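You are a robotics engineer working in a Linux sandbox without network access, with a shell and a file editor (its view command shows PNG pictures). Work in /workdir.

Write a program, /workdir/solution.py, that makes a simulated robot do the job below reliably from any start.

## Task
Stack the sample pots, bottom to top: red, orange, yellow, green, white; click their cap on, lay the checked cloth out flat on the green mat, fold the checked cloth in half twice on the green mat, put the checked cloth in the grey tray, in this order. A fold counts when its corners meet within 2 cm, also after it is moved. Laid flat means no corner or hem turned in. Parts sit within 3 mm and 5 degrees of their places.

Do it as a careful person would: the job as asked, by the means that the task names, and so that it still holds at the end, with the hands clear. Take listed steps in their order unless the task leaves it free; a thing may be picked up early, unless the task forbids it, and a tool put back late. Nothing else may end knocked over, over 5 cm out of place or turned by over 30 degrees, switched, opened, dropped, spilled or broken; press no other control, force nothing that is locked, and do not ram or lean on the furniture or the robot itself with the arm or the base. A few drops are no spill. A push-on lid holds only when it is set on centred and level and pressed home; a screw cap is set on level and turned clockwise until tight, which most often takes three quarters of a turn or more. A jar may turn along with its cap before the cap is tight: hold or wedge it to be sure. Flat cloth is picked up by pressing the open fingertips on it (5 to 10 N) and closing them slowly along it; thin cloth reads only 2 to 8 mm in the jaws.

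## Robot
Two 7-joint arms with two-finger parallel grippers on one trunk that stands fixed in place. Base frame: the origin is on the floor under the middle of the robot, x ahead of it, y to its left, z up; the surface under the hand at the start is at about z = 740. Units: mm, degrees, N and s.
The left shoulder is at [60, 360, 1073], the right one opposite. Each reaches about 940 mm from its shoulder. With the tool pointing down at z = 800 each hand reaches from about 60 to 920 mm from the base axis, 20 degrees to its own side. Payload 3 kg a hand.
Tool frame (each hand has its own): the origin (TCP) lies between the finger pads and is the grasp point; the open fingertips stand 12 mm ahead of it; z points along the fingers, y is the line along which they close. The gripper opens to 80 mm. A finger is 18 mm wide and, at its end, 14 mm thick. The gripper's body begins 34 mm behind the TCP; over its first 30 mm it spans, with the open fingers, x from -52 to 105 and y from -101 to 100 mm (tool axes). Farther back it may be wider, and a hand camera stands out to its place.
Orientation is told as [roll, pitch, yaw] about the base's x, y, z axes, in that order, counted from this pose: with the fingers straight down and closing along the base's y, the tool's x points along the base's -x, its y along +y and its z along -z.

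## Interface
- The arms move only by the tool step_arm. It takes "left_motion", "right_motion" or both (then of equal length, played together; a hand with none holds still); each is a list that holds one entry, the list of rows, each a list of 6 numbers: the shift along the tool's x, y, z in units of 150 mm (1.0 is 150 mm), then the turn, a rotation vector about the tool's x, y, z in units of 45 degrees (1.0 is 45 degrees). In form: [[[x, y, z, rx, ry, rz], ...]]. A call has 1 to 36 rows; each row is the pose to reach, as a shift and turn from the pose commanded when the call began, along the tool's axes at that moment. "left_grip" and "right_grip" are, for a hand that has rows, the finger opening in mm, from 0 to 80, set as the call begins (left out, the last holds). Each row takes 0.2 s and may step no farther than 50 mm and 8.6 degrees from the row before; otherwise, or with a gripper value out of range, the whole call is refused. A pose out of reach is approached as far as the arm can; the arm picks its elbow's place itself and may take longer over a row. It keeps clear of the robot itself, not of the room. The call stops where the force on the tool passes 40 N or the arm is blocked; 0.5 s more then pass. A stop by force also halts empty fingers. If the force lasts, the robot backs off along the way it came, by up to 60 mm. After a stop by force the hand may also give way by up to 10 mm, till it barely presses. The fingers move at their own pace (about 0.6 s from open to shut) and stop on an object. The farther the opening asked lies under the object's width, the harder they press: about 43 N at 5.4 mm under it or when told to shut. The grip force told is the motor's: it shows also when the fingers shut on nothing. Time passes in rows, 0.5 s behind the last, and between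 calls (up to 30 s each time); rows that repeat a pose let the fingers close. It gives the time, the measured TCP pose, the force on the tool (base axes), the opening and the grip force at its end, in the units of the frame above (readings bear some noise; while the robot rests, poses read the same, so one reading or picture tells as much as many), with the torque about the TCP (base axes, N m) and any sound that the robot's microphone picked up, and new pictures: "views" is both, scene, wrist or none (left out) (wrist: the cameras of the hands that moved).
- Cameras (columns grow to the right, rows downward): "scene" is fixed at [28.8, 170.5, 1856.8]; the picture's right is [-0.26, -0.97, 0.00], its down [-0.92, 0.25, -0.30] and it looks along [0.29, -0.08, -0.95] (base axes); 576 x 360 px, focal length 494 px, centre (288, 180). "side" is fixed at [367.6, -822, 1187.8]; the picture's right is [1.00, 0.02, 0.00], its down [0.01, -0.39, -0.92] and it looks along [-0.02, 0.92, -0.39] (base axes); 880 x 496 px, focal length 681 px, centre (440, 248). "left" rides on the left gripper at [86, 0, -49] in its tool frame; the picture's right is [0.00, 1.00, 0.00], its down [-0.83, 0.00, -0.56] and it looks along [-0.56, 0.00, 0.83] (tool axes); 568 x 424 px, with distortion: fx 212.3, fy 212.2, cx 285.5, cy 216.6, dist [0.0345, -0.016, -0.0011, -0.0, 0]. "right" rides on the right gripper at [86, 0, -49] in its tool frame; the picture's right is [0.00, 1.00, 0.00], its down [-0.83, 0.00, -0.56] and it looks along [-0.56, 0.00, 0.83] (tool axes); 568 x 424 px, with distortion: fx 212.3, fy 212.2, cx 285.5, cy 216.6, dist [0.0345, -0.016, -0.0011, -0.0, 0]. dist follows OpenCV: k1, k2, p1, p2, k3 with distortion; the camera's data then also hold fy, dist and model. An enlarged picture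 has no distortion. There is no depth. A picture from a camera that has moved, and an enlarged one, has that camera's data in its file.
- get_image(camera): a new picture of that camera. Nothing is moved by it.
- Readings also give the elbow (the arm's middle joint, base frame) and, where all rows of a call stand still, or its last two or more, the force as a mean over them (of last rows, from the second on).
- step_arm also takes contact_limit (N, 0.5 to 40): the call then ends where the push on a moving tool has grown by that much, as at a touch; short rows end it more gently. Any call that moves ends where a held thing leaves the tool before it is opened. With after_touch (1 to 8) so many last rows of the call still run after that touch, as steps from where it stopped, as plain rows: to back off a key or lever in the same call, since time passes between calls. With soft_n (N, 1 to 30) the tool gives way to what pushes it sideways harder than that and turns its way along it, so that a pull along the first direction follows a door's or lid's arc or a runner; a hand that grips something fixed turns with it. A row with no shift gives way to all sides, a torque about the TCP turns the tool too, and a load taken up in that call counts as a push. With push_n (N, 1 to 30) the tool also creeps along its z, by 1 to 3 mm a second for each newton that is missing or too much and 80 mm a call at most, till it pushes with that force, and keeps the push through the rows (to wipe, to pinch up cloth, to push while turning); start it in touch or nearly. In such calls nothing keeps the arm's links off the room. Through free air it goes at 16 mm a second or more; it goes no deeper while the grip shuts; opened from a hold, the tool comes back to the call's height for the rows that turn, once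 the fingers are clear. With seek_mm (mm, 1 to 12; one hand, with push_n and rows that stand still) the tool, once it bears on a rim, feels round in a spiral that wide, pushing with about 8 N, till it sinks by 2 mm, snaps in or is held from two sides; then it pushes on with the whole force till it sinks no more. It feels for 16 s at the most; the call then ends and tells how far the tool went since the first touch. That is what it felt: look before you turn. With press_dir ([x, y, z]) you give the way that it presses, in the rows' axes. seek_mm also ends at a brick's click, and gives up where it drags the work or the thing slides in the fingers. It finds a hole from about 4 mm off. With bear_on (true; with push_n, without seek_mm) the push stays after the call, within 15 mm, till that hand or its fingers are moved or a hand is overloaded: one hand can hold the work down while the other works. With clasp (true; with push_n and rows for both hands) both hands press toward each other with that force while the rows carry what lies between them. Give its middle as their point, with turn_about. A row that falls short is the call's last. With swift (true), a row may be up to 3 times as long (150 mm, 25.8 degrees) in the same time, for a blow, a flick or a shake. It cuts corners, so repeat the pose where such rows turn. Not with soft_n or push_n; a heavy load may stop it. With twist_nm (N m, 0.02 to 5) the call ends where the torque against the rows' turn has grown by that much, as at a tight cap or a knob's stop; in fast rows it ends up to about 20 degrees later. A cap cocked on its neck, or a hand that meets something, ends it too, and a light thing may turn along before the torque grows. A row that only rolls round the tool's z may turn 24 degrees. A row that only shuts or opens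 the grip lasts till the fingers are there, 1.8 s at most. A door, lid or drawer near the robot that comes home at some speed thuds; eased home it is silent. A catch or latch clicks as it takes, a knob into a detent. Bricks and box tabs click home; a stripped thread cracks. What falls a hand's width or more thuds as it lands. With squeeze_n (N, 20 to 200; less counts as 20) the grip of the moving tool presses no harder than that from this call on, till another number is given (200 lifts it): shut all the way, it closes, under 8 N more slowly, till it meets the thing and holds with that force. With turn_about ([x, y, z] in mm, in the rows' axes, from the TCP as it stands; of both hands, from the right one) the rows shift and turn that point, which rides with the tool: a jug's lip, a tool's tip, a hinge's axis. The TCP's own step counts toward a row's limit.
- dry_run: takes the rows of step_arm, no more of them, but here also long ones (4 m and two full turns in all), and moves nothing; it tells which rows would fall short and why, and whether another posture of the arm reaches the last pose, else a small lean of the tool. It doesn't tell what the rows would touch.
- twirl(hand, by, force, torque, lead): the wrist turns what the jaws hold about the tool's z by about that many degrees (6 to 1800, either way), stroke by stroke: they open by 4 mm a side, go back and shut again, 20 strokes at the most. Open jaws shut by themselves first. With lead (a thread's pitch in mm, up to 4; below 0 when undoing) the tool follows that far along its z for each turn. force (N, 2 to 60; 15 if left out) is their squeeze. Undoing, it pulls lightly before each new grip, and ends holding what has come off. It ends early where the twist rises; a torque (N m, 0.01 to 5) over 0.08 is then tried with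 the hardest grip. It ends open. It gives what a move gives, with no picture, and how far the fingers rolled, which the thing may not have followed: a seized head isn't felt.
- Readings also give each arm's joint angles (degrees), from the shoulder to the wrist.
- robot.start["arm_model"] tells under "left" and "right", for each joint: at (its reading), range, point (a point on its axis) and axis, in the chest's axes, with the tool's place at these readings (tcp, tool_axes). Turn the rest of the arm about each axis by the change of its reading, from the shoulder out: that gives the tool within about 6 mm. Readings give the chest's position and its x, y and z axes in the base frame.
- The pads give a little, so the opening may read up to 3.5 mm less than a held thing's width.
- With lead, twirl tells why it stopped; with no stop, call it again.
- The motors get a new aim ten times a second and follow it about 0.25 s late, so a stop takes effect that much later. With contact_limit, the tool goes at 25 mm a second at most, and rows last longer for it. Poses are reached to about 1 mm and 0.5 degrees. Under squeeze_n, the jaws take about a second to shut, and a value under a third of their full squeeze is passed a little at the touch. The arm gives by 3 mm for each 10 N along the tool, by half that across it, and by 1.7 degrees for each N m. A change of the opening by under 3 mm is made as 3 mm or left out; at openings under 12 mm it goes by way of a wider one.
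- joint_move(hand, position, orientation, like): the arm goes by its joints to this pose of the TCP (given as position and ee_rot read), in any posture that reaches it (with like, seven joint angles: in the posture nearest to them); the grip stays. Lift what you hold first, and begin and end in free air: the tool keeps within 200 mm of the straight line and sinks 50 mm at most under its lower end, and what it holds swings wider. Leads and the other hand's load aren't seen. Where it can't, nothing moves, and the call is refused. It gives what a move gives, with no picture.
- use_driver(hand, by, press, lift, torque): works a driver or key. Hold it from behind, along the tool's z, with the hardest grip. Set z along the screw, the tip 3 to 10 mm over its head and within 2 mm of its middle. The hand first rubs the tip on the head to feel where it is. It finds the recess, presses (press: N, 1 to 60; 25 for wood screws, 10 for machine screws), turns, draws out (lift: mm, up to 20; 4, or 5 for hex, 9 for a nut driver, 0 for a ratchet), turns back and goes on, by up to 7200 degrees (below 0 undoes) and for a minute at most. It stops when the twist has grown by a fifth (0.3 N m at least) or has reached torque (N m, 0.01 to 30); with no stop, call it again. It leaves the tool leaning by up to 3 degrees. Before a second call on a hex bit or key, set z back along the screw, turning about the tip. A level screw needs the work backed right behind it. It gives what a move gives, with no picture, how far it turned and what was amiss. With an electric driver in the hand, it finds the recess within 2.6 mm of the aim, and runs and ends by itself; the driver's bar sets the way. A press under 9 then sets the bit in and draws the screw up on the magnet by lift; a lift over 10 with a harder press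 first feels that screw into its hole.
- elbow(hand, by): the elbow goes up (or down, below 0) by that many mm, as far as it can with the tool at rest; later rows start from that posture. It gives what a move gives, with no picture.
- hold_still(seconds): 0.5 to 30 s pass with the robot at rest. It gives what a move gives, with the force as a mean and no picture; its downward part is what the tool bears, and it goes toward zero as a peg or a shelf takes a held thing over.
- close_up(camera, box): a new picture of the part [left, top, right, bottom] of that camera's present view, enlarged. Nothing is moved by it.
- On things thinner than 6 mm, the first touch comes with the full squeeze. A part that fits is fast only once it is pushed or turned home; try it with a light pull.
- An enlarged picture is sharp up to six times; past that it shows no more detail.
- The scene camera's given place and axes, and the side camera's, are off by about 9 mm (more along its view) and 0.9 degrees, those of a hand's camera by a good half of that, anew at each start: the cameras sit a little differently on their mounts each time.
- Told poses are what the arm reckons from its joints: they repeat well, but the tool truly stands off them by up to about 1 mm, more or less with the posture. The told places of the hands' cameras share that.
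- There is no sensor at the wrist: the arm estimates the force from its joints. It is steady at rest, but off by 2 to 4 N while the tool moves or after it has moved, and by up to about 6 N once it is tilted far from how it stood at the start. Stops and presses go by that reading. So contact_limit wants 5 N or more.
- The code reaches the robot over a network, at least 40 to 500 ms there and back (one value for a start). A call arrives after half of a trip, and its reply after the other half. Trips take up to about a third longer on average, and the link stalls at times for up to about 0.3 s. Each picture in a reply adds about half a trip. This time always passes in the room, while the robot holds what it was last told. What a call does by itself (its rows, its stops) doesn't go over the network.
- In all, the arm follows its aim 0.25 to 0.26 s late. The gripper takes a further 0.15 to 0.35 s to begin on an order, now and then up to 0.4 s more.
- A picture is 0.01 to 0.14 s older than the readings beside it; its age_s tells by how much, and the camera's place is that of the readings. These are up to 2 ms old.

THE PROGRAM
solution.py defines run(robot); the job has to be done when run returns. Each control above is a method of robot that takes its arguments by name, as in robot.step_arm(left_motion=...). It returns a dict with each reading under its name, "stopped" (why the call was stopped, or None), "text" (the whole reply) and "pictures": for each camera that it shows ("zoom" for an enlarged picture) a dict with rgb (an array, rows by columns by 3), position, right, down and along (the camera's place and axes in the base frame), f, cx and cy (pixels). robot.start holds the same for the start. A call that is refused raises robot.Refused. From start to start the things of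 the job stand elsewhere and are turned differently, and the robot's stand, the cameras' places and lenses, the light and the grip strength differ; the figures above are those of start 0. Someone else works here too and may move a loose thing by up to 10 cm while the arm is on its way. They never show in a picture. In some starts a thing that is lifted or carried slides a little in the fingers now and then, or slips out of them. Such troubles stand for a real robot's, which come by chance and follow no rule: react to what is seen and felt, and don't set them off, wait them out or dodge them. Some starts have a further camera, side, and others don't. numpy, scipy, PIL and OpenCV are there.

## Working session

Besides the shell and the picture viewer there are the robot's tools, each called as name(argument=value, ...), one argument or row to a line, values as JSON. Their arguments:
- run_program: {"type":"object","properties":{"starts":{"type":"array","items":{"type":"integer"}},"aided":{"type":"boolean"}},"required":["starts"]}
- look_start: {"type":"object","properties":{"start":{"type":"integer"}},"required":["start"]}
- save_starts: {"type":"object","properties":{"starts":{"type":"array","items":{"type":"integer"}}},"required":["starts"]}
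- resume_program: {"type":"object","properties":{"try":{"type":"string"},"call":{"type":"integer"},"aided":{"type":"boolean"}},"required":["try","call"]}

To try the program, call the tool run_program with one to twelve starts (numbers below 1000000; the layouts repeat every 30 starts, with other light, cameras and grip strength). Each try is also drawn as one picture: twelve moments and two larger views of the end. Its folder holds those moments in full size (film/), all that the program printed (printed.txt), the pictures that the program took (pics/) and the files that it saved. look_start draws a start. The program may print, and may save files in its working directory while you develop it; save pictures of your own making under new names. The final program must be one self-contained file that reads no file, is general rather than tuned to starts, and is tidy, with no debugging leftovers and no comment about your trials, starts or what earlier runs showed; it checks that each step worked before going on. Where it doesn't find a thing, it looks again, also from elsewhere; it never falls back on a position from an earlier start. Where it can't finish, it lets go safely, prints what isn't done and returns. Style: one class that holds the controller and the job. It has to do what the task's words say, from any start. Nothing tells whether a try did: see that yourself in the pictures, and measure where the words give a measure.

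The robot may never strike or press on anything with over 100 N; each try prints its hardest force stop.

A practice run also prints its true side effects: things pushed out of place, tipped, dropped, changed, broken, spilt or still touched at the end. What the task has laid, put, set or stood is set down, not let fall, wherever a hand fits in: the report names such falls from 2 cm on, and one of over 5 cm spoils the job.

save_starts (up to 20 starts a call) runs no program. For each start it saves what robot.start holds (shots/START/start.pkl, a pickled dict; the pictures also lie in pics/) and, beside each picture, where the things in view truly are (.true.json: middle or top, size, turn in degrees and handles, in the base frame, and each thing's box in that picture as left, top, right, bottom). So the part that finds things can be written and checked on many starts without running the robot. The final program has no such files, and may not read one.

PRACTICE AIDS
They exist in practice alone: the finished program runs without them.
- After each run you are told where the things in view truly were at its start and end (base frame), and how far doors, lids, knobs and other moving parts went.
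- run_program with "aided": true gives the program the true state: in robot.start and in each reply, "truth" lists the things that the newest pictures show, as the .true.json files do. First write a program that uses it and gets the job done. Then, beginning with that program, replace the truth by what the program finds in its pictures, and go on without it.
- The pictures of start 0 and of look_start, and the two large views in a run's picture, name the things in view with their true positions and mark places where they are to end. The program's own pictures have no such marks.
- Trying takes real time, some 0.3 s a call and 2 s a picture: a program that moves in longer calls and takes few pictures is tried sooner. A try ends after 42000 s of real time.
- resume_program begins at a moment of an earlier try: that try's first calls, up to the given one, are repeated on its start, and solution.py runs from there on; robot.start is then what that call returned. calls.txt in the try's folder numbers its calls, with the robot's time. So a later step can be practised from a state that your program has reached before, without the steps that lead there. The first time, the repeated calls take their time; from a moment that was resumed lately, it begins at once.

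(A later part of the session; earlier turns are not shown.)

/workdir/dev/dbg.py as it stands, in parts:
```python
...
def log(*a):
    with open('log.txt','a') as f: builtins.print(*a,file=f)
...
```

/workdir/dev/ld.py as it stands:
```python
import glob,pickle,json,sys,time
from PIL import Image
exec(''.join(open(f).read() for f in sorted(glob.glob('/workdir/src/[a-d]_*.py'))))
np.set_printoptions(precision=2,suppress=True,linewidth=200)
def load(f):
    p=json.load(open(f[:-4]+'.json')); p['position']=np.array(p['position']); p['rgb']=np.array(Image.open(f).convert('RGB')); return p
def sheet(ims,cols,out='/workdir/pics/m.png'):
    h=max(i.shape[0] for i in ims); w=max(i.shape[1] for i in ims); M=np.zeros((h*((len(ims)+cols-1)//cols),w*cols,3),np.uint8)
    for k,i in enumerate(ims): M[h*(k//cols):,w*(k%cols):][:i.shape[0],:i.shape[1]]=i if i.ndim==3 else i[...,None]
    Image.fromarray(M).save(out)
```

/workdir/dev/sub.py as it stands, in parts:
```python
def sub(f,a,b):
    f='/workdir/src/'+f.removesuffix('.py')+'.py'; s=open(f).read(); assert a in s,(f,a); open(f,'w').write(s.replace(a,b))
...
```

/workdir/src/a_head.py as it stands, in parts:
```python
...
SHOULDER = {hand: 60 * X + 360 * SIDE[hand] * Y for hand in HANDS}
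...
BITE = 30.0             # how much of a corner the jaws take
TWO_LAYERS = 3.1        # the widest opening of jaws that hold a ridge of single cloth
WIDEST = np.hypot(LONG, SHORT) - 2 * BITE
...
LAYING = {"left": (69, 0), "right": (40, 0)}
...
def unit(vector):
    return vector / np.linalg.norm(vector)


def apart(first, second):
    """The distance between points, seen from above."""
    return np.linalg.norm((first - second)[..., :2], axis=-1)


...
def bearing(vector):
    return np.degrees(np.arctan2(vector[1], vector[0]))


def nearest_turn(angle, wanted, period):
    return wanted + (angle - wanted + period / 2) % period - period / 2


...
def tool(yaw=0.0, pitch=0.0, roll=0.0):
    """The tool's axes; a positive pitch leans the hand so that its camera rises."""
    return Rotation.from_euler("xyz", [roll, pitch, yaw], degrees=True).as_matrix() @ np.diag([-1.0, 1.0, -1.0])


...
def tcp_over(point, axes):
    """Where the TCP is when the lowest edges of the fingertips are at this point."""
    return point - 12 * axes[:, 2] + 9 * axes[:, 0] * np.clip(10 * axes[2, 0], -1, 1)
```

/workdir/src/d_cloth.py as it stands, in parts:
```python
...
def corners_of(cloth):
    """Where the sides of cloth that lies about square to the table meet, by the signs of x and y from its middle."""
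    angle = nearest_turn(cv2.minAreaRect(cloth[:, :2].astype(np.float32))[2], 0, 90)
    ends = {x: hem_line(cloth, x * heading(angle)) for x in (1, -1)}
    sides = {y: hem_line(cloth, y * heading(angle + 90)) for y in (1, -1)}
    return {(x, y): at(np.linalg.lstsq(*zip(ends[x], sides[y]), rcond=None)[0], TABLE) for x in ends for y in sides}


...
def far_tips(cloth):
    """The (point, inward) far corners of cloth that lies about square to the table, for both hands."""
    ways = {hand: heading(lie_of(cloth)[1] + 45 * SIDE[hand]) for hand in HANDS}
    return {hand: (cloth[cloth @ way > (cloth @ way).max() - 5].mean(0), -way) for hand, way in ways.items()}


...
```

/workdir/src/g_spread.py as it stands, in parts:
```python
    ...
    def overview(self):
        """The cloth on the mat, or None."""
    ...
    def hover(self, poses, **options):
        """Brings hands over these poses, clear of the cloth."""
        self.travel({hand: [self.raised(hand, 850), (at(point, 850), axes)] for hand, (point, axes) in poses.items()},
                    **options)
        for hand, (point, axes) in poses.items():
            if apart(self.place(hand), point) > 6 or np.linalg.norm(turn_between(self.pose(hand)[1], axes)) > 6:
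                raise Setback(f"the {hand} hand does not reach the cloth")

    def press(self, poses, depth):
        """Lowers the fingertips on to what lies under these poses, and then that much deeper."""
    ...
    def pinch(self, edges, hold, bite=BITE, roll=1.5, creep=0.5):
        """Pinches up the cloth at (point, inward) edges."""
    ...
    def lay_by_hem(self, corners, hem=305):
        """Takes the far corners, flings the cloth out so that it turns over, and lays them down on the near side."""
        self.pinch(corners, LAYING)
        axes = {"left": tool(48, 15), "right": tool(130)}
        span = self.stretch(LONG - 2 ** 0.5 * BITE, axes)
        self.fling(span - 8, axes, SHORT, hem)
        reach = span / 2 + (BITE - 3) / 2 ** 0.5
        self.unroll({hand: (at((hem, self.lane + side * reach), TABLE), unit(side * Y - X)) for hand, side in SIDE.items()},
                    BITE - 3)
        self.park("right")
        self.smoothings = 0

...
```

```bash
cd /workdir; cat src/h_fold.py src/z_run.py
```

```text
    # Folding and putting away

    def take_crease(self, poses, width):
        """Gathers the cloth under these poses into a ridge, and eases the jaws to free what is caught under the tips."""
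        for _ in range(3):
            self.hover(poses, grip=width, squeeze_n=200)
            self.gather({hand: (*pose, 0 * X) for hand, pose in poses.items()}, width)
            self.move({hand: (point + 6 * Z, axes) for hand, (point, axes) in poses.items()}, squeeze_n=200)
            for hand in poses:
                self.set_grip([hand], self.opening(hand) + 4)
                self.set_grip([hand], 0, rest=3)
            poses = {hand: pose for hand, pose in poses.items() if not self.holds_cloth(hand)}
            if not poses:
                return
        raise Setback("the cloth could not be pinched up")

    def catch_ridge(self, poses, spot, across):
        """Draws the right hand's ridge across the cloth, and closes the left hand on it where it rises at this spot.

        Pressing there would gather the upper layer alone. Returns how far the cloth was drawn.
        """
        def shifted(hand, shift):
            return poses[hand][0] + shift, poses[hand][1]

        def flanks(picture, middle):
            return np.array([stripe_phase(picture, middle + 62 * way + 5 * Z, -way) for way in (along, -along)])

        along = np.cross(across, Z)
        flat, drawn_in = flanks(self.view, spot), np.zeros(2)
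        self.travel({"left": [shifted("left", 60 * Z), shifted("left", 12 * Z)]}, grip=44, squeeze_n=200)
        for pull in range(6, 70, 7):
            shift = -pull * across
            self.travel({"left": shifted("left", shift + 12 * Z), "right": shifted("right", shift + (22 + pull / 3) * Z)},
                        step=6)
            drawn_in = check_shift(flanks(self.picture("left"), spot + shift), flat, drawn_in)
            if drawn_in.sum() > 20:
                self.travel({"left": shifted("left", shift + np.diff(drawn_in) / 2 * along + 5 * Z)}, grip=30, rest=1)
                for opening in (14, 0):
                    self.set_grip(["left"], opening, rest=3)
                if self.opening("left") > TWO_LAYERS:
                    return shift
                self.set_grip(["left"], 44)
        raise Setback("the ridge did not reach the left hand")

    def hang_and_trail(self, poses, hang, angle, goal):
        """Lifts the crease that was taken at these poses until both halves hang together, and lays them at the goal.

        The halves hang down this far, and the crease faces along the angle. They are drawn up over the table's near
        edge, so that no corner is set down on its tip and tucked under.
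        """
        middle, spin = at(np.mean([point for point, _ in poses.values()], axis=0), TABLE), turn(-angle * Z)

        def through(*stations):
            return {hand: [(at((x, goal[1]), TABLE + height) + spin @ (point - middle), pointed(spin @ axes, -X, lean))
                           for x, height, lean in stations] for hand, (point, axes) in poses.items()}

        beyond = TABLE_EDGE - 25
        self.carry({hand: (point + (hang + 30) * Z, axes) for hand, (point, axes) in poses.items()}, step=20)
        self.carry(through((400, hang + 30, 25), (beyond, hang + 20, 45), (beyond, hang - 55, 45)), step=25, rest=2)
        self.carry(through((goal[0] - hang, hang - 55, 40), (goal[0], 20, 27)), step=15)
        self.set_grip(poses, 22)
        self.move(through((goal[0] + 25, 45, 27)), step=5, grip=22)
        self.let_go(*poses)
        self.park("right")
        self.folds, self.smoothings = self.folds + 1, 0

    def fold_first(self, cloth):
        """The near hem may be wavy, so its middle is told by the stripe that runs to it from the far hem's middle."""
        self.phases = {signs: check_phases(self.view, *corner_frame(cloth, *signs)) for signs in ((-1, 1), (1, 1))}
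        corners, angle = corners_of(cloth), lie_of(cloth)[1]
        far, near = ((corners[x, 1] + corners[x, -1]) / 2 - 19 * x * heading(angle) for x in (1, -1))
        along = heading(angle + 90)
        near = near + check_shift(*(stripe_phase(self.view, spot, along) for spot in (near, far))) * along
        angle = bearing(far - near)
        poses = {hand: (tcp_over(spot, tool()), tool(angle)) for hand, spot in zip(HANDS, (far, near))}
        goal = at((495, self.lane - 20), TABLE)
        self.take_crease(poses, 55)
        self.hang_and_trail(poses, LONG / 2 - 20, angle - 90, goal + (LONG / 4 - 30) * X)
        self.slide(goal, tool(), goal, tool(-70))

    def fold_second(self, cloth):
        """The crease is so short that the hands have to lean apart."""
        corners = corners_of(cloth)
        free, joined = ((corners[1, y] + corners[-1, y]) / 2 for y in (1, -1))
        across, angle = unit(free - joined), bearing(free - joined) - 90
        grips = {"left": (free - 16 * across, tool(angle - 90, -12)), "right": (joined + 11 * across, tool(angle + 90, -7))}
        poses = {hand: (tcp_over(*grip), grip[1]) for hand, grip in grips.items()}
        self.hover({"left": (free + 45 * across, grips["left"][1])})
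        self.take_crease({"right": poses["right"]}, 52)
        shift = self.catch_ridge(poses, grips["left"][0], across)
        self.hang_and_trail({hand: (point + shift, axes) for hand, (point, axes) in poses.items()}, SHORT / 2 - 20, angle,
                            at((490, max(self.by_tray[1], 150)), TABLE))

    @property
    def by_tray(self):
        """Where the folded cloth lies before it goes into the tray."""
        return at((self.tray[0][0] - 170, max(self.tray[0][1] + 272, self.mat[1] - 168)), TABLE)

    def corners_meet(self, cloth, slack):
        """Whether the corners of the top layer are as good as at those of the folded cloth's outline."""
        frames = {signs: corner_frame(cloth, *signs) for signs in list(self.phases)[:3 - self.folds]}
        return all(shortfall(self.view, corner + 6 * self.folds * Z, sides, self.phases[signs]) < slack
                   for signs, (corner, sides) in frames.items())

    def put_in_tray(self, cloth):
        """Takes the cloth where both folds meet, so that no layer can slide, and trails it over the rim."""
        self.park("left")
        self.locate_tray()
        corners = corners_of(cloth)
        inward = unit(corners[-1, 1] - corners[1, -1])
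        self.pinch({"right": (corners[1, -1], inward)}, LAYING, 60, roll=2.5, creep=0.6)
        middle, angle, _ = self.tray
        end = at(middle - 70 * heading(angle + 131), TABLE + TRAY_FLOOR + 20)

        def over_tray(*stations):
            return [(end + before * heading(angle + 134) + height * Z, tool(angle + 42)) for before, height in stations]

        lift = [self.shifted("right", 15 * inward + 50 * Z), self.shifted("right", 80 * Z)]
        self.carry({"right": lift + over_tray((220, 72))}, step=15)
        self.overview()
        self.carry({"right": over_tray((100, 72), (45, 50), (0, 0))}, step=8)
        self.set_grip(["right"], 16)
        self.move({"right": over_tray((0, 10), (-26, 12), (-26, 0), (-26, 0), (-20, 120))}, step=6, grip=16)

    def cloth_in_tray(self):
        """The cloth if it lies in the tray or over its rim, else None."""
        floor = at(self.tray[0], TABLE + TRAY_FLOOR)
        for _ in self.survey(floor - self.mat, floor - self.mat + [-40, 60, 0]):
            cloth = self.see_cloth("right", floor)
            if cloth is not None and outside(cloth, *self.tray).min() < -40:
                return dyed_part(self.view, cloth)
        return None

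    def take_from_tray(self, cloth):
        inner = cloth[outside(cloth, *self.tray) < outside(cloth, *self.tray).min() + 30].mean(0)
        spot = self.tray[0] + np.clip(inner - self.tray[0], -55, 55)
        point = tcp_over(at(spot, TABLE + TRAY_FLOOR), tool())
        self.hover({"right": (point, tool())}, grip=70, squeeze_n=200)
        self.gather({"right": (point, tool(), Y)}, 70)
        self.carry({"right": self.raised("right", 1180)}, step=20)
        self.put_down()
        self.park("right")

    def check_tray(self):
        """Tells whether the cloth lies folded in the tray; if it is there but not so, it goes back on the mat."""
        self.put_down()
        self.park("left")
        cloth = self.cloth_in_tray()
        if cloth is None:
            raise Setback("the cloth was not found")
        if self.folds == 2 and self.lies_stowed(cloth):
            return True
        self.folds = 0
        self.take_from_tray(cloth)
        return False

    def lies_stowed(self, cloth):
        return (measures(cloth, (190, 160), (232, 205), 0.5) and self.corners_meet(cloth, 18)
                and outside(cloth, *self.tray).max() < 10)

    def tend_cloth(self):
        """Looks at the cloth and does the next thing that it needs; tells whether it then lies folded in the tray."""
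        cloth = self.overview()
        if cloth is None or np.median(outside(cloth, *self.tray)) < 0:
            return self.check_tray()
        middle, angle = lie_of(cloth)
        lane = at((490, self.lane), TABLE)
        if not self.folds:
            if self.holds_cloth("right") or not lies_flat(cloth, 7.5 if self.smoothings < 2 else 11.5):
                self.spread(cloth)
            elif apart(middle, lane) > 30 or outside(cloth, self.mat, 0, MAT).max() > 0:
                self.drag(cloth, lane)
            else:
                self.fold_first(cloth)
        elif not measures(cloth, *FOLDED[self.folds]) or not self.corners_meet(cloth, 17):
            self.shake_out(cloth)
        elif self.folds == 1:
            self.fold_second(cloth)
        elif not self.smoothings:
            self.smoothings = 1
            self.smooth(corners_of(cloth)[-1, 1], heading(angle + 135), 14)
        elif apart(middle, self.by_tray) > 14 or abs(angle) > 6:
            self.drag(cloth, self.by_tray)
        else:
            self.put_in_tray(cloth)
            return self.check_tray()
        return False

    def fold_cloth(self):
        for _ in range(STEPS):
            try:
                if self.tend_cloth():
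                    return
            except Setback:
                self.clear_hands()
        raise GiveUp("the cloth did not come to lie as it should")

    # The whole job

    def clear_hands(self):
        self.put_down()
        for hand in HANDS[::-1]:
            self.move({hand: self.berth(hand)})
            self.untwist(hand)

    def run(self):
        to_do = ["stacking and capping the pots", "laying out and folding the cloth, and putting it in the tray"]
        try:
            self.get_bearings()
            for step in (self.stack_pots, self.fold_cloth):
                step()
                self.clear_hands()
                del to_do[0]
        except (GiveUp, Setback, self.robot.Refused) as reason:
            print(f"Stopped, because {reason}. Not done: {'; '.join(to_do)}.")
            self.clear_hands()


def run(robot):
    Job(robot).run()
```

```bash
cd /workdir; ls dev; for f in mk.sh v.sh w.sh x.sh sub.py r_var.py r_cloth.py lab_n.py lab_i.py; do echo "--- $f"; cat dev/$f; done; wc dev/*.py | tail -50
```

```text
L
ap.py
base0.py
bc.py
big.py
cc.py
cl0.py
cs.py
cu.py
cz.py
dbg.py
dn.py
ev.py
ev.sh
f1.py
f2.py
f3.py
f4.py
fd.py
fl.py
flow.py
g2.py
h0.txt
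h61.txt
h62.txt
h77.txt
h8.txt
hd.sh
j2.py
jw.py
l.sh
lab_0.py
lab_e.py
lab_f.py
lab_g.py
lab_h.py
lab_i.py
lab_n.py
last.sh
ld.py
lg.sh
mk.sh
mont.py
o2.py
o3.py
op.py
p1.py
ph.py
pin.py
pt.py
put.py
pv.py
r_all.py
r_cloth.py
r_h.py
r_p.py
r_pots.py
r_q.py
r_spread.py
r_t.py
r_two.py
r_var.py
res.py
rows.py
sh.py
sp.py
sub.py
t1.py
t2.py
t3.py
t4.py
t5.py
t6.py
t7.py
t8.py
t9.py
tops.py
trial.py
tv.py
v.sh
v0.py
w.sh
which.py
x.sh
z.py
--- mk.sh
# usage: sh dev/mk.sh <<EOF  (run function on stdin)
cd /workdir; cat src/[a-y]_*.py dev/dbg.py - > solution.py; python3 -m py_compile solution.py && rm -rf __pycache__
--- v.sh
# usage: v.sh labfile statedir 'python line'
cd /workdir; (cat dev/$1.py; sh dev/hd.sh runs/$2; echo "    $3") | sh dev/mk.sh
--- w.sh
cd /workdir; d=$(ls -d runs/* | tail -1); echo $d; grep -E "^cloth|^drawn|^intray|^DO|peek|jaws|SETB|reach|block|limit|^short" $d/log.txt | cut -c1-170
--- x.sh
cd /workdir; sh dev/w.sh; d=$(ls -d runs/* | tail -1); python3 dev/flow.py ${1:-200} $d/[0-9]*.png
--- sub.py
def sub(f,a,b):
    f='/workdir/src/'+f.removesuffix('.py')+'.py'; s=open(f).read(); assert a in s,(f,a); open(f,'w').write(s.replace(a,b))
def between(f,a,b,new):
    f='/workdir/src/'+f.removesuffix('.py')+'.py'; s=open(f).read(); i=s.index(a); k=s.index(b,i) if b else len(s); open(f,'w').write(s[:i]+new+s[k:])
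--- r_var.py
def run(robot):
    global LIMIT; LIMIT=1200
    Job(Spy(robot)).run()
--- r_cloth.py
def run(robot):
    global LIMIT; LIMIT=900
    Job.stack_pots=Job.locate_tray
    Job(Spy(robot)).run()
--- lab_n.py

--- lab_i.py
peek=lambda *a:0
def corners(j): return np.array(j.robot.truth['checked cloth']['own_corners'],float)
def rep(j,name,ang,box=(150,90,420,350)):
    if box: jaws(j,name,'left',box)
    q=((corners(j)[j.o]-j.place('left'))@turn(ang*Z)).round().astype(int); c=corners(j)
    log('peek',name,'x',q[:,0],'y',q[:,1],'z',q[:,2],'xy',int(apart(c[:,None],c).max()),j.opening('left'),j.opening('right'))
def crease_poses(j,bias,li=7.5,ri=5.5,lp=-15,rp=-7):
    j.folds=1; cloth=j.overview(); a=corners(j)
    j.o=sorted(np.argsort(-a[:,0])[:2],key=lambda k:-a[k,2])+sorted(np.argsort(a[:,0])[:2],key=lambda k:a[k,2])
    middle, angle = lie_of(cloth)
    half, poses = sides_of(cloth)[:, 0].mean() / 2, {}
    for hand, inset, pitch in (("left", li, lp), ("right", ri, rp)):
        axes = tool(angle - 90 * SIDE[hand], pitch)
        poses[hand] = tcp_over(middle + turn(angle * Z) @ [bias, SIDE[hand] * (half - inset), 0], axes), axes
    return poses,angle
def relax(j,hand):
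    j.set_grip([hand],j.opening(hand)+4); j.set_grip([hand],0,squeeze_n=20,rest=3)


def side(j):
    cloth=j.overview(); cv2.imwrite(f'{j.robot.n:03d}_end.png',j.view['rgb'][...,::-1])
    q=corners(j)[j.o]; log('peek end',(q-q.mean(0)).T.round().astype(int).tolist(),'m',int(apart(q[:,None],q).max()))
    return
    c=corners_of(cloth); p=(c[1,1]+c[-1,1])/2
    j.travel({'left':[(p+[0,30,120],tool(-90,-25)),(p+[0,30,45],tool(-90,-25))]},grip=80,rest=2); jaws(j,'side','left',(100,200,468,290))
    j.travel({'left':j.raised('left',880)})
def finish(j,poses,hang,angle):
    j.carry({h:(p+(hang+30)*Z,a) for h,(p,a) in poses.items()},step=15,rest=3); rep(j,'up',angle); jaws(j,'up','right',(150,90,420,350))
    j.hang_and_trail(poses,hang,angle,at((490,max(j.by_tray[1],150)),TABLE)); side(j)
def varc(j,up=30,steps=((14,40),(28,30),(42,22),(50,14)),h=5,W=60,G=50,bias=1,ri=11,rb=-7):
    poses,angle=crease_poses(j,bias,14,ri,-12,-7); B=(165,200,405,380); out=heading(angle+90); poses['right']=poses['right'][0]+rb*heading(angle),poses['right'][1]
    def pose(hand,pulled,height): return poses[hand][0]-(pulled+(hand=='left')*4)*out+height*Z,poses[hand][1]
    j.hover({'right':poses['right'],'left':pose('left',-60,0)},grip=W,squeeze_n=200)
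    j.gather({'right':(*poses['right'],0*X)},W); jaws(j,'r1','right',B)
    j.move({'right':pose('right',0,7)}); relax(j,'right')
    j.travel({'left':[pose('left',0,60),pose('left',0,h+4)]},grip=G,squeeze_n=200)
    j.travel({'right':pose('right',0,up)},step=8)
    for pull,G in steps:
        j.move({'right':pose('right',pull,up),'left':pose('left',pull,h)},step=4,left_grip=G)
    rep(j,'pulled',angle,B)
    j.set_grip(['left'],0,rest=3); rep(j,'shut',angle,B)
    finish(j,{k:pose(k,pull,0) for k in HANDS},SHORT/2-27,angle)

def stripes(picture,point,along,across):
    steps=42+np.arange(40.0); out=[]
    for s in (1,-1):
        red=tints(colours_at(picture,point+s*steps[:,None,None]*along+np.arange(-4,5)[:,None]*across)[0])[0].mean(1)
        out.append(red@np.exp(2j*np.pi*steps/CHECK_PERIOD))
    return np.array(out)
def vard(j,up=25,h=5,W=52,bias=0,ri=11,enough=20,rel=True):
    poses,angle=crease_poses(j,bias,16,ri,-12,-7); B=(165,200,405,380); out=heading(angle+90); fw=heading(angle)
    def pose(hand,pulled,height,side=0): return poses[hand][0]-pulled*out+height*Z+side*fw,poses[hand][1]
    spot={k:at(p+12*a[:,2]+9*a[:,0],TABLE+5) for k,(p,a) in poses.items()}
    ref={k:stripes(j.view,spot[k],fw,out) for k in HANDS}
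    j.hover({'right':poses['right'],'left':pose('left',-60,0)},grip=W,squeeze_n=200)
    j.gather({'right':(*poses['right'],0*X)},W); jaws(j,'r1','right',B)
    log('peek right',-check_shift(stripes(j.picture('right'),spot['right'],fw,out),ref['right'],-24))
    j.move({'right':pose('right',0,7)})
    if rel: j.set_grip(['right'],j.opening('right')+4); j.set_grip(['right'],0,rest=3)
    j.travel({'left':[pose('left',0,60),pose('left',0,h+4)]},grip=44,squeeze_n=200)
    j.travel({'right':pose('right',0,up)},step=8); drawn=np.zeros(2)
    for pull in range(8,100,8):
        j.move({'right':pose('right',pull,up),'left':pose('left',pull,h,(drawn[1]-drawn[0])/2)},step=4,left_grip=44-drawn.sum())
        drawn=-check_shift(stripes(j.picture('left'),spot['left']-pull*out,fw,out),ref['left'],-drawn); log('peek',pull,drawn)
        if drawn.sum()>enough: break
    rep(j,'pulled',angle,B)
    j.move({'left':pose('left',pull,h,(drawn[1]-drawn[0])/2)},grip=14)
    j.set_grip(['left'],0,rest=3); rep(j,'shut',angle,B)
    finish(j,{k:pose(k,pull,0) for k in HANDS},SHORT/2-20,angle)
   15    47   818 dev/jw.py
    1     0     1 dev/lab_0.py
   41   382  2500 dev/lab_e.py
   19   171  1498 dev/lab_f.py
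  150   605  9967 dev/lab_g.py
   25   146  1885 dev/lab_h.py
   69   195  4549 dev/lab_i.py
    1     0     1 dev/lab_n.py
   10    42   673 dev/ld.py
   13    25   635 dev/mont.py
   14    49   661 dev/o2.py
   13    45   966 dev/o3.py
   16    79  1041 dev/op.py
   21    65  1303 dev/p1.py
   39   163  2671 dev/ph.py
   14    95   934 dev/pin.py
   13    58   825 dev/pt.py
   34   231  2865 dev/put.py
   11    43   659 dev/pv.py
    3     6    71 dev/r_all.py
    4     7   105 dev/r_cloth.py
   25   157  1522 dev/r_h.py
   28   140  1479 dev/r_p.py
    6    21   286 dev/r_pots.py
   25   112  1371 dev/r_q.py
    5    18   183 dev/r_spread.py
    1     5   142 dev/r_t.py
    5     8   156 dev/r_two.py
    3     6    71 dev/r_var.py
   14    54   892 dev/res.py
   13    36   643 dev/rows.py
   14    54   664 dev/sh.py
   13    39   599 dev/sp.py
    4    20   315 dev/sub.py
    9    21   341 dev/t1.py
   31    76  1697 dev/t2.py
   27   134  1890 dev/t3.py
   15    82   925 dev/t4.py
   20    69  1132 dev/t5.py
    6    14   437 dev/t6.py
   19    58  1200 dev/t7.py
    4     6   244 dev/t8.py
    8    31   598 dev/t9.py
   14    60   880 dev/tops.py
   13    81   999 dev/trial.py
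   16    61  1020 dev/tv.py
   70   469  3346 dev/v0.py
    1    43   263 dev/which.py
   14    57   857 dev/z.py
 1507  6392 92063 total
```

```bash
cd /workdir; cat dev/dbg.py; cat dev/hd.sh; cat dev/ev.py; cat dev/cu.py; cat dev/pt.py
```

```text
# ---- development only
import builtins, pickle, time, re, traceback, sys
np.set_printoptions(precision=1,suppress=True,linewidth=200)
def log(*a):
    with open('log.txt','a') as f: builtins.print(*a,file=f)
class Spy:
    def __init__(s,r):
        s.r=r; s.start=r.start; s.Refused=r.Refused; s.truth={}; s.n=0; s.t=0; s.note(r.start)
    def note(s,o):
        for t in o.get('truth') or []: s.truth[t['name']+('_top' if 'top' in t else '')]=t
    def cloth(s):
        t=s.truth.get('checked cloth')
        if not t: return ''
        c=np.array(t['own_corners']); d=sorted(int(np.linalg.norm(c[i]-c[k])) for i in range(4) for k in range(i))
        return f"{c.astype(int).tolist()} {t['lies_open']} top{t['top_z']:.0f} d{d}"
    def __getattr__(s,name):
        def f(**k):
            o=getattr(s.r,name)(**k); s.n+=1; s.note(o)
            fr=sys._getframe(1); names=[]
            while fr and len(names)<2:
                if fr.f_code.co_name not in('move','travel','set_grip','<dictcomp>','<listcomp>','w'): names.append(fr.f_code.co_name)
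                fr=fr.f_back
            if 'left_position' in o and name!='dry_run':
                s.t=o['time_s']
                hs=[h for h in HANDS if h+'_motion' in k or k.get('hand')==h]
                ex=[l for l in o['text'].split('\n') if not l.startswith(('left_','right_','time_s','chest','left joints','right joints'))]
                ex=re.sub(r'the force on the tool changed by as much.*|; the commanded pose is now the measured one|\(the readings are from after the stop\)|approached as far as the arm can|stops so far[^N]*N','',' '.join(ex))
                log(f"#{s.n} {o['time_s']} {'<'.join(names)}",*[f"{h[0]}{np.array(o[h+'_position'])} {np.array(o[h+'_ee_rot'])} F{o[h+'_force'][2]} o{o[h+"_opening"]} g{o[h+"_gripper_force"]:.0f} j3={o[h+'_joint angles'][2]:.0f}" for h in hs],ex)
            return o
        return f
def keep(job,name,obj):
    pickle.dump((obj,dict(job.robot.truth),job.mat,{h:job.pose(h) for h in HANDS}),open(f'{job.robot.n:03d}_{name}.pkl','wb'))
_picture=Job.picture
def picture(self,hand,box=None):
    p=_picture(self,hand,box); self.first=getattr(self,"first",None) or p; keep(self,sys._getframe(1).f_code.co_name,p); return p
Job.picture=picture
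def shot(j,name,p,half,cam='side'):
    pic=j.robot.start['pictures'].get(cam) if 'pictures' in j.robot.start else None
    if pic is None:
        try: pic=list(j.robot.get_image(camera=cam)['pictures'].values())[0]; j.robot.start.setdefault('pictures',{})[cam]=pic
        except Exception: return
    (u,v),_=project(pic,p); r=half*pic['f']/((p-pic['position'])@np.array(pic['along'])); hh,ww=pic['rgb'].shape[:2]
    o=j.robot.close_up(camera=cam,box=[int(max(0,u-r)),int(max(0,v-r)),int(min(ww,u+r)),int(min(hh,v+r))])
    cv2.imwrite(f'{j.robot.n:03d}_{name}.png',list(o['pictures'].values())[0]['rgb'][...,::-1]); log('shot',name,j.robot.cloth())
def jaws(j,name,h,box=(225,190,345,290)):
    o=j.robot.close_up(camera=h,box=list(box)); cv2.imwrite(f'{j.robot.n:03d}_{name}.png',o['pictures']['zoom']['rgb'][...,::-1])
def peek(j,name):
    if j.robot.truth:
        h=min(HANDS,key=lambda h:j.place(h)[2]); o=j.robot.get_image(camera=h); cv2.imwrite(f'{j.robot.n:03d}_{name}.png',o['pictures'][h]['rgb'][...,::-1]); log('peek',name,j.place(h).astype(int),j.robot.cloth())

def spy_on(name,before=None,after=None):
    f=getattr(Job,name)
    def w(self,*a,**k):
        if before: before(self,*a,**k)
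        r=f(self,*a,**k)
        if after: after(self,r,*a,**k)
        return r
    setattr(Job,name,w)
def tell(j,cloth,tag='cloth'):
    if cloth is None: log(tag,0,'none',j.robot.cloth())
    else: log(tag, round(len(cloth)/LONG/SHORT,3), sides_of(cloth).T.ravel().astype(int), round(len(cloth)/sides_of(cloth).mean(0).prod(),3), [int(d[0]) for d in dents_of(cloth)[:3]], j.robot.cloth())
for n in 'take_second_corner shake_out fling_by_corners smooth drag fold_first fold_second put_in_tray take_from_tray fold_cloth'.split():
    spy_on(n,lambda j,*a,n=n,**k:log('DO',n))
spy_on('lay_by_hem',lambda j,hem:log('DO','lay' if far_long_hem(j.corners) else 'tips'))
spy_on('see_cloth',after=lambda j,r,*a:tell(j,r))
spy_on('cloth_in_tray',after=lambda j,r:tell(j,r,'intray'))
spy_on('stretch',after=lambda j,r,*a:log('span',r))
spy_on('edge_shift',after=lambda j,r,h,e,i:log('edge',h,round(r@i,1)))
spy_on('lower_part',after=lambda j,r,*a:log('short',round(r,1)))
spy_on('sight',after=lambda j,r,n,top,a,**k:log('sight',n,r[0]-top,round(r[1],1)))
spy_on('click_cap',after=lambda j,r,*a:log('click',r))
spy_on('check_tray',after=lambda j,r:log('DONE' if r else 'REDO',j.robot.t))
spy_on('get_bearings',after=lambda j,r:log('STATE',f"j.mat=np.array({j.mat.round(2).tolist()}); j.mount={{h:np.array(v) for h,v in { {h:v.round(3).tolist() for h,v in j.mount.items()} }.items()}}"))
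spy_on('locate_tray',after=lambda j,r:log('STATE',f"j.tray=(np.array({j.tray[0].round(1).tolist()}),{j.tray[1]},TRAY)"))
LIMIT=1e9
def overdue(j):
    if j.robot.t>LIMIT: raise GiveUp('practice time is over')
spy_on('tend_cloth',overdue)
Setback.__init__=lambda s,m:(log('SETBACK',m),Exception.__init__(s,m))[1]
GiveUp.__init__=lambda s,m:(log('GIVEUP',m),Exception.__init__(s,m))[1]
spy_on('overview',after=lambda j,r:r is not None and j.folds==2 and j.holds_cloth('right') and log('trail',apart(r,j.place('right')).max().round(1),j.place('right')))
_cs=check_shift
def check_shift(p,r,about=0):
    o=_cs(p,r,about)
    if sys._getframe(1).f_code.co_name in ('catch_ridge','fold_first'): log('drawn',o)
    return o
_sf=shortfall
def shortfall(*a):
    o=_sf(*a); log('shortfall',round(o,1)); return o
spy_on('pinch',lambda j,e,h,*a,**k:h is CASTING and len(e)==2 and log('DO','swap'))
spy_on('hang_and_trail',lambda j,*a:(log('jaws',j.opening('left'),j.opening('right')),peek(j,'pinched')))
spy_on('carry',after=lambda j,r,*a,**k:k.get('step')==25 and peek(j,'hang'))
def vary(**choices):
    def pick(j,*a):
        rng=np.random.default_rng(int(j.robot.t*10))
        for k,v in choices.items(): globals()[k]=v[rng.integers(len(v))]; log('jaws',k,globals()[k])
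    return pick

spy_on('catch_ridge',lambda j,*a:jaws(j,'r','right',(165,200,405,380)),lambda j,*a:jaws(j,'l','left',(165,200,405,380)))
# usage: hd.sh run_dir : the first lines of run() for resuming it
echo 'def run(robot):'; echo '    j=Job(Spy(robot))'; grep STATE $1/log.txt | head -2 | sed 's/STATE/   /'
import sys,re
short=dict(take_second_corner='cast',fling_by_corners='fl',smooth='s',drag='dr',fold_first='FOLD1',fold_second='FOLD2',put_in_tray='PUT',take_from_tray='FETCH',fold_cloth='|')
for d in sys.argv[1:]:
    out=[]; n=''; last=''
    for l in open(d+'/log.txt'):
        l=l.rstrip()
        if l.startswith('#'):
            n=l.split()[0]; f=l.split()[2].split('<')[0]
            for k,t in ((r'limit at (\d+)','F'),('left the tool','LEFT'),('blocked','BLK'),('meet','MEET'),('thud','THUD'),('out of reach','OOR')):
                m=re.search(k,l)
                if m and not(t=='LEFT' and f=='gather'): out.append(f'{n}{f}:{t}{m.group(1) if m.groups() else ""}')
        elif l.startswith('shortfall'): out.append('sf%d'%float(l.split()[1]))
        elif l.startswith('span'): out.append('sp%d'%float(l.split()[1]))
        elif l.startswith('DO '):
            k=l.split()[1]; out.append(short.get(k,k)+(n if k not in('smooth','drag','fling_by_corners') else ''))
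        elif l.startswith('cloth'):
            m=re.search(r'\]\] ([\d.]+).* d(\[.*\])',l)
            if m:
                D=eval(m.group(2)); ex=f' m{D[5]}' if D[5]<70 else f' m{D[0]},{D[1]}' if D[1]<50 and D[2]>350 else ''
                out.append(f'({int(100*float(m.group(1)))}{ex})')
            else: out.append(f'({int(100*float(l.split()[1]))})')
        elif re.match('SETBACK|DONE|REDO|GIVE',l): out.append(n+l[:50].replace('SETBACK','!'))
    print(d[5:],' '.join(out))
import sys,re,numpy as np,collections
C=lambda m:np.array(eval(re.search(r'\[\[.*\]\]',m).group(0)),float)
R=collections.defaultdict(list)
for d in sys.argv[1:]:
    L=open(d+'/log.txt').read().split('\n')
    for i,l in enumerate(L):
        if l.startswith(('DO lay','DO tips')):
            o=sp=None;tag=''
            for m in L[i+1:]:
                if m.startswith('var'): tag+=m[3:]
                if 'hover<straddle' in m and o is None: o=round(float(re.search(r' o([\d.]+)',m).group(1))/4)*4
                if m.startswith('span'): sp=float(m[5:])
                if m.startswith('SETB'): break
                if m.startswith('cloth'):
                    c=C(m)
                    if float(re.search(r'\]\] ([\d.]+)',m).group(1))>.955:
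                        n=sorted(np.argsort(c[:,0])[:2],key=lambda k:-c[k,1])+sorted(np.argsort(c[:,0])[2:],key=lambda k:-c[k,1]); R[d[5:8],o,tag].append(c[n,2]-741)
                    break
for k,v in sorted(R.items()):
    v=np.array(v); print(k,len(v),'mean',v.mean(0).round(1),'near-left',np.sort(v[:,0]).astype(int),'near-right',np.sort(v[:,1]).astype(int))
import sys,re,numpy as np
C=lambda m:np.array(eval(re.search(r'\[\[.*\]\]',m).group(0)),float)
M=lambda b:int(np.linalg.norm((b[:,None]-b)[...,:2],axis=-1).max())
for d in sys.argv[1:]:
    try: L=open(d+'/log.txt').read().split('\n')
    except: continue
    for i,l in enumerate(L):
        if l.startswith('DO put_in_tray'):
            try:
                a=C(next(m for m in L[i::-1] if m.startswith('cloth'))); e=next(k for k in range(i,len(L)) if L[k].startswith('intray'))
                o=np.argsort(a[:,2]); seq=[C(m)[o] for m in L[i:e+1] if m.startswith(('cloth','intray'))]; a=a[o]; b=seq[-1]
                print(d[5:8],d[-3:],'m',M(a),[M(s) for s in seq[:-1]],(a-a.mean(0)).T.round().astype(int).tolist(),'->',(b-b.mean(0)).T.round().astype(int).tolist(),L[e+1][:12])
            except Exception as x: pass
```

```bash
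cd /workdir; python3 dev/ev.py runs/113_* | cut -c1-1200
```

```text
113_start182 |#129 (16) fl cast#147 (24) (22) sp330 (56) fl sp382 (66) lay#205 sp369 (93) lay#236 sp369 (100) s (100) s (100) FOLD1#277 (51) sf5 sf4 FOLD2#316 (26 m25) sf7 s (26 m21) sf7 dr (26 m21) sf7 PUT#375 (20 m21) (26 m29) sf12 #409DONE 724.3
113_start184 #23! the red part is not where it was #46take_part:MEET #46take_part:OOR #47take_part:MEET #47take_part:OOR #48! the orange part is not in the jaws #133! the cap part did not sink into its seat |#165 (18) fl cast#183 (36) (50) sp482 (55) fl sp329 (90) fl sp366 (76) tips#263 sp304 (94) dr (93) lay#306 sp368 (97) s s s s (95) s s (95) lay#368 sp351 (98) s s s (98) FOLD1#411 (49) shake_out#451 (24) fl cast#492 (21) (37) (46) sp337 (42) fl sp315 (74) tips#556 sp315 (92) lay#588 sp369 (96) tips#620 sp333 (94) lay#652 sp369 (96) lay#684 sp350 #711GIVEUP practice time is over
113_start185 |#129 (18) fl cast#146 (37) (31) sp388 (42) fl sp426 (51) fl sp421 (41) fl cast#237 (48) sp480 (51) fl sp384 (86) tips#288 sp368 (97) lay#319 sp369 (96) tips#351 sp351 (97) lay#383 sp370 (98) tips#414 sp352 (98) lay#445 sp369 (98) tips#476 sp358 (97) lay#508 sp369 (97) s s s s (97) s s s (97) lay#573 sp366 (99) s s #610GIVEUP practice time is over
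113_start186 |#129 (18) fl cast#146 (41) sp481 (44) fl #192stretch:LEFT sp425 #193! the cloth slipped out of a hand (33) fl #216gather:F48 cast#218 (42) (37) sp481 (35) fl sp482 (47) fl swap#275 sp354 (95) lay#303 sp370 (99) s (99) s (99) tips#348 sp369 (98) s (98) s (98) FOLD1#392 (51) sf6 sf6 FOLD2#434 (26 m17) sf13 s (26 m15) sf13 dr (26 m15) sf12 PUT#491 (21 m15) (26 m15) sf14 #524DONE 918.0
113_start187 |#128 (19) fl cast#145 (46) sp480 (53) fl sp396 (95) lay#201 sp368 (82) lay#234 sp368 (89) lay#268 sp370 (89) lay#302 sp369 (90) fl #347gather:F47 cast#348 (37) (41) sp484 (50) fl #400stretch:LEFT sp419 #401! the cloth slipped out of a hand (25) fl cast#429 (25) (24) #442hover:MEET #442hover:OOR #442! the right hand does not reach the cloth (18) fl cast#467 (19) (22) #481! no second corner came to lie open (22) fl cast#505 (45) sp482 (46) fl swap#537 #538hover:OOR #538! the right hand does not reach the cloth (46) fl cast#562 (35) (51) (42) sp483 #601GIVEUP practice time is over
113_start188 |#128 (17) fl cast#145 (40) (43) (54) sp481 (53) fl sp395 (98) lay#208 sp369 (97) s (98) FOLD1#242 (51 m8,8) sf4 sf3 FOLD2#282 (33) shake_out#326 (23) fl cast#368 (28) sp424 (59) fl sp388 (83) lay#419 sp369 (98) s (99) s (99) tips#465 sp368 (97) s s (98) s s (98) FOLD1#515 (51) sf7 sf3 FOLD2#554 #594GIVEUP practice time is over
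113_start189 |#128 (19) fl cast#148 (43) sp480 (49) fl sp378 (85) lay#201 #218! the cloth slipped out of a hand (20) fl cast#246 (22) (18) #260! no second corner came to lie open (19) fl cast#284 (39) (41) sp370 (77) lay#319 sp368 (99) s s (99) s (99) lay#368 sp370 (99) s s (99) s s (99) FOLD1#420 (51) sf8 sf6 FOLD2#462 (26 m35) sf12 s (26 m29) sf10 dr (26 m29) sf11 PUT#519 (20 m29) (26 m39) sf15 #552DONE 1123.4
113_start190 #61take_part:LEFT #61! stopped in row 4 (right hand): the held th #122take_part:OOR #127! the cap part did not sink into its seat #142! the cap part is not in the jaws #159! the cap part did not sink into its seat |#191 (19) fl cast#209 (50) sp483 (54) fl sp385 (88) lay#261 sp368 (99) s s (99) s (99) lay#311 sp370 (99) s s s (99) s (99) FOLD1#361 (48 m2,3) shake_out#401 (32) fl cast#442 (27) (32) (30) (38) sp432 (38) fl sp308 (76) fl sp362 (44) fl cast#548 (52) sp482 (54) fl sp367 #595GIVEUP practice time is over
113_start191 #75! stopped in row 4 (right hand): the force o #103carry_part:LEFT #103! stopped in row 6 (right hand): the held th |#147 (18) fl cast#164 (41) (56) sp482 (56) fl sp328 (78) fl sp372 (83) dr (86) lay#253 sp369 (82) lay#284 sp369 (79) tips#315 sp368 (64) fl cast#359 (42) (35) (32) (31) sp393 (24) fl sp380 (28) fl #437carry:LEFT #437! stopped in row 3 (left hand): the held thi (22) fl cast#474 (32) (34) (38) sp482 (54) fl sp385 (73) lay#537 sp368 (80) fl cast#581 (43) sp482 (50) fl sp368 (80) lay#631 sp369 #658GIVEUP practice time is over
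113_start192 |#129 (18) fl cast#147 (23) (28) #161! no second corner came to lie open (28) fl cast#182 (44) sp481 (49) fl swap#211 #225hover:F47 #225! stopped in row 3 (left hand): the force on (52) fl cast#247 (38) (42) (37) sp482 (51) fl sp382 (85) lay#310 sp368 (99) s s s (99) s (99) FOLD1#360 (50) sf7 sf8 FOLD2#400 (27 m28) shake_out#444 (22) fl cast#485 (25) (20) #499! no second corner came to lie open (20) fl cast#520 (33) (38) sp370 (42) fl sp365 (36) fl sp479 (52) fl sp410 (42) fl cast#634 (30) (28) (34) sp481 #670GIVEUP practice time is over
113_start193 |#129 (24) fl #141gather:F49 cast#147 (48) sp482 (52) fl sp393 (93) lay#199 sp369 (99) s s (99) s (99) FOLD1#245 (51) sf4 sf6 FOLD2#285 (26 m20) sf7 s (26 m17) sf7 dr (26 m17) sf7 PUT#345 (21 m17) (26 m14) sf12 #379DONE 815.5
113_start194 |#129 (19) fl cast#146 (38) (59) (49) sp481 (54) fl sp372 (88) lay#210 sp369 (99) s s (99) s (99) FOLD1#256 (53) shake_out#295 (22) fl cast#337 (41) sp480 (51) fl sp373 (87) lay#387 sp370 (96) s s s (96) s s (96) FOLD1#441 (50) sf6 sf4 FOLD2#481 (27 m24) sf9 s (27 m16) sf9 dr (26 m17) sf9 PUT#537 (19 m16) (26 m21) sf12 #571DONE 1060.3
```

```bash
cd /workdir; python3 dev/cu.py runs/113_* runs/081_*; python3 dev/pt.py runs/113_* runs/081_*; nproc; ls runs/113_start189 | head -100 | tr '\n' ' '; cat dev/pv.py dev/o3.py
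```

```text
('081', 36, '') 15 mean [7.5 5.6 4.  2.1] near-left [ 2  2  4  5  6  6  6  8  8  8  9  9 11 12 16] near-right [ 0  0  1  1  2  4  4  6  7  8  8  9  9 11 14]
('081', 40, '') 9 mean [7.1 9.8 1.  2.9] near-left [ 0  0  0  4  6 10 11 16 17] near-right [ 3  4  6 10 11 11 11 16 16]
('113', 36, '') 16 mean [5.8 6.2 3.8 2.1] near-left [ 0  1  1  2  2  3  3  4  4  6  7  8 10 11 15 16] near-right [ 0  0  0  1  3  4  5  6  7  7  8  9 10 13 13 14]
('113', 40, '') 11 mean [ 7.1 11.2  1.3  2.9] near-left [ 0  0  4  5  5  7  7  7 13 14 16] near-right [ 6  7  7  8 10 11 12 14 14 15 19]
113 182 m 10 [10, 20] [[4, -4, -4, 4], [3, 2, 1, -6], [-6, -4, -3, 14]] -> [[2, -4, -5, 8], [8, 5, -2, -12], [-7, -4, -4, 14]] shortfall 12
113 186 m 10 [10, 11] [[2, -6, 1, 2], [0, -4, 0, 4], [-5, -4, 1, 7]] -> [[0, -6, 0, 5], [4, -4, 0, 0], [-3, -4, 0, 6]] shortfall 14
113 189 m 14 [14, 29] [[0, -2, -4, 5], [5, 3, 2, -9], [-8, -7, -1, 17]] -> [[-3, -3, -4, 10], [10, 5, 0, -16], [-10, -5, -1, 16]] shortfall 15
113 193 m 11 [12, 12] [[-1, -3, -2, 6], [-1, -5, 3, 2], [-5, -5, 1, 8]] -> [[-3, -3, -2, 9], [2, 0, 0, -2], [-2, -4, 2, 3]] shortfall 12
113 194 m 9 [10, 13] [[0, -2, -4, 6], [1, 3, -4, 0], [-5, -4, -2, 11]] -> [[-2, -2, -4, 8], [6, 0, -4, -2], [-7, -2, -2, 10]] shortfall 12
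081 150 m 9 [9, 11] [[-4, 5, -2, 1], [-2, -1, 2, 1], [-4, -4, 0, 8]] -> [[-3, 4, -3, 2], [-1, 7, -1, -4], [-5, -5, -1, 10]] shortfall 9.
081 153 m 32 [32, 29] [[17, -15, -3, 2], [-5, -6, 5, 6], [-5, -1, 1, 6]] -> [[9, -13, 1, 3], [10, -10, 6, -8], [1, -5, 3, 2]] shortfall 27
081 159 m 17 [18, 34] [[8, -1, -7, -1], [6, 4, -2, -7], [-7, 0, 1, 6]] -> [[7, -1, -7, 0], [18, 10, -13, -16], [-6, 0, 0, 6]] DO take_from
2
002_get_bearings.pkl 004_get_bearings.pkl 006_get_bearings.pkl 008_get_bearings.pkl 010_get_bearings.pkl 013_get_bearings.pkl 015_get_bearings.pkl 017_get_bearings.pkl 020_locate_tray.pkl 022_locate_parts.pkl 024_sight.pkl 035_sight.pkl 037_locate_parts.pkl 039_sight.pkl 046_sight.pkl 052_sight.pkl 054_locate_parts.pkl 056_sight.pkl 063_sight.pkl 069_sight.pkl 071_locate_parts.pkl 073_sight.pkl 080_sight.pkl 086_sight.pkl 088_locate_parts.pkl 090_sight.pkl 097_sight.pkl 103_sight.pkl 105_locate_parts.pkl 107_sight.pkl 114_sight.pkl 124_sight.pkl 130_see_cloth.pkl 131_see_cloth.pkl 136_edge_shift.pkl 153_see_cloth.pkl 154_see_cloth.pkl 156_edge_shift.pkl 174_see_cloth.pkl 175_see_cloth.pkl 177_edge_shift.pkl 198_see_cloth.pkl 199_see_cloth.pkl 203_edge_shift.pkl 204_edge_shift.pkl 228_see_cloth.pkl 229_see_cloth.pkl 234_edge_shift.pkl 251_see_cloth.pkl 252_see_cloth.pkl 257_see_cloth.pkl 258_see_cloth.pkl 266_see_cloth.pkl 267_see_cloth.pkl 272_edge_shift.pkl 289_see_cloth.pkl 290_see_cloth.pkl 295_see_cloth.pkl 296_see_cloth.pkl 298_edge_shift.pkl 316_see_cloth.pkl 317_see_cloth.pkl 321_edge_shift.pkl 322_edge_shift.pkl 347_see_cloth.pkl 348_see_cloth.pkl 358_see_cloth.pkl 359_see_cloth.pkl 365_see_cloth.pkl 366_see_cloth.pkl 370_edge_shift.pkl 371_edge_shift.pkl 399_see_cloth.pkl 400_see_cloth.pkl 410_see_cloth.pkl 411_see_cloth.pkl 421_see_cloth.pkl 422_see_cloth.pkl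 446_pinched.png 449_hang.png 463_see_cloth.pkl 464_see_cloth.pkl 482_r.png 485_catch_ridge.pkl 487_catch_ridge.pkl 489_catch_ridge.pkl 493_l.png 494_pinched.png 497_hang.png 505_see_cloth.pkl 506_see_cloth.pkl 512_see_cloth.pkl 513_see_cloth.pkl 520_see_cloth.pkl 521_see_cloth.pkl 524_locate_tray.pkl 526_edge_shift.pkl 544_see_cloth.pkl 545_see_cloth.pkl 553_see_cloth.pkl exec(open('/workdir/dev/ld.py').read())
# usage: pv.py width cols run_start:n:n  raw pictures taken from call n on (-1: last)
w,cols=int(sys.argv[1]),int(sys.argv[2]); ims=[]
for a in sys.argv[3:]:
  d,*ns=a.split(':'); num=lambda f:int(f.split('/')[-1].split('_')[0])
  fs=sorted(glob.glob('runs/'+d.replace('_','_start')+'/*.pkl'),key=num)
  for n in map(int,ns):
    f=([f for f in fs if num(f)>=n>=0]+fs[-1:])[0]
    im=pickle.load(open(f,'rb'))[0]['rgb']; s=min(w/im.shape[1],.8*w/im.shape[0]); im=cv2.resize(im,None,fx=s,fy=s,interpolation=cv2.INTER_AREA)
    cv2.putText(im,f'{d[4:]}#{num(f)}',(2,12),0,.45,(255,255,0)); ims.append(im)
sheet(ims,cols)
exec(open('/workdir/dev/ld.py').read())
ims=[]
for f in sys.argv[1:]:
    p,truth,mat,poses=pickle.load(open(f,'rb')); cloth=find_cloth(p,mat); cs=corners_of(cloth); m,a=lie_of(cloth); R=turn(a*Z)
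    print(f[5:],'angle',round(a,1),{k:((v-m)@R)[:2].round(1).tolist() for k,v in cs.items()})
    T=np.array(truth['checked cloth']['own_corners'],float); print('   true',((T-m)@R).round(0).tolist())
    u=np.arange(-200,200,.8); v=np.arange(-130,130,.8) if np.ptp(cloth@R[:,1])<300 else np.arange(-230,230,.8)
    if np.ptp(cloth@R[:,0])<250: u=np.arange(-120,120,.8)
    g=m+4*Z-u[:,None,None]*R[:,0]-v[None,:,None]*R[:,1]; rgb=colours_at(p,g)[0]; im=(255*np.clip(rgb/np.percentile(rgb,99.5),0,1)**.6).astype(np.uint8).copy()
    for t in (T-m)@R: cv2.circle(im,(int((-t[1]-v[0])/.8),int((-t[0]-u[0])/.8)),2,(0,0,255),-1)
    for c in cs.values(): t=(c-m)@R; cv2.circle(im,(int((-t[1]-v[0])/.8),int((-t[0]-u[0])/.8)),2,(255,255,0),-1)
    ims.append(im)
sheet(ims,4)
```

```bash
cd /workdir; cp -r src src_113; python3 - <<'E'
exec(open('dev/sub.py').read())
sub('g_spread','self.pinch(corners, LAYING)','self.pinch(corners, LAYING, HEM_BITE)')
sub('g_spread','LONG - 2 ** 0.5 * BITE','LONG - 2 ** 0.5 * HEM_BITE')
sub('g_spread','(BITE - 3) / 2 ** 0.5','(HEM_BITE - 3) / 2 ** 0.5')
sub('g_spread','                    BITE - 3)','                    HEM_BITE - 3)')
sub('a_head','TWO_LAYERS = ','HEM_BITE = 30.0\nTWO_LAYERS = ')
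E
cat > dev/lab_j.py <<'E'
def corners(j): return np.array(j.robot.truth['checked cloth']['own_corners'],float)
def zs(j,tag):
    cloth=j.overview(); c=corners(j); n=sorted(np.argsort(c[:,0])[:2],key=lambda k:-c[k,1])+sorted(np.argsort(c[:,0])[2:],key=lambda k:-c[k,1])
    log('peek',tag,np.array(n),(c[n,2]-741).round(0),j.robot.t); cv2.imwrite(f'{j.robot.n:03d}_{tag}.png',j.view['rgb'][...,::-1]); return cloth
def lay(j,cloth,bite):
    globals()['HEM_BITE']=bite; j.lay_by_hem(far_tips(cloth)); return zs(j,f'lay{bite}')
def iron(j,cloth,reaches=(14,)):
    for y in (1,-1):
        c=corners_of(cloth)[-1,y]; out=unit(y*Y-X); o=c-SHOULDER['left']
        axes = tool(nearest_turn(bearing(out), bearing(o), 90), np.interp(apart(o, 0 * X), [320, 420], [20, 0]))
        for r in reaches:
            p={'left':(tcp_over(c-r*out,axes),axes)}; j.hover(p,grip=0); j.press(p,3); j.robot.hold_still(seconds=3)
    return zs(j,'iron')
E
sh dev/v.sh lab_j 081_start153 'c=zs(j,"s"); c=lay(j,c,30); c=iron(j,c); c=lay(j,c,55); c=lay(j,c,55)'
```

```text
(no output)
```

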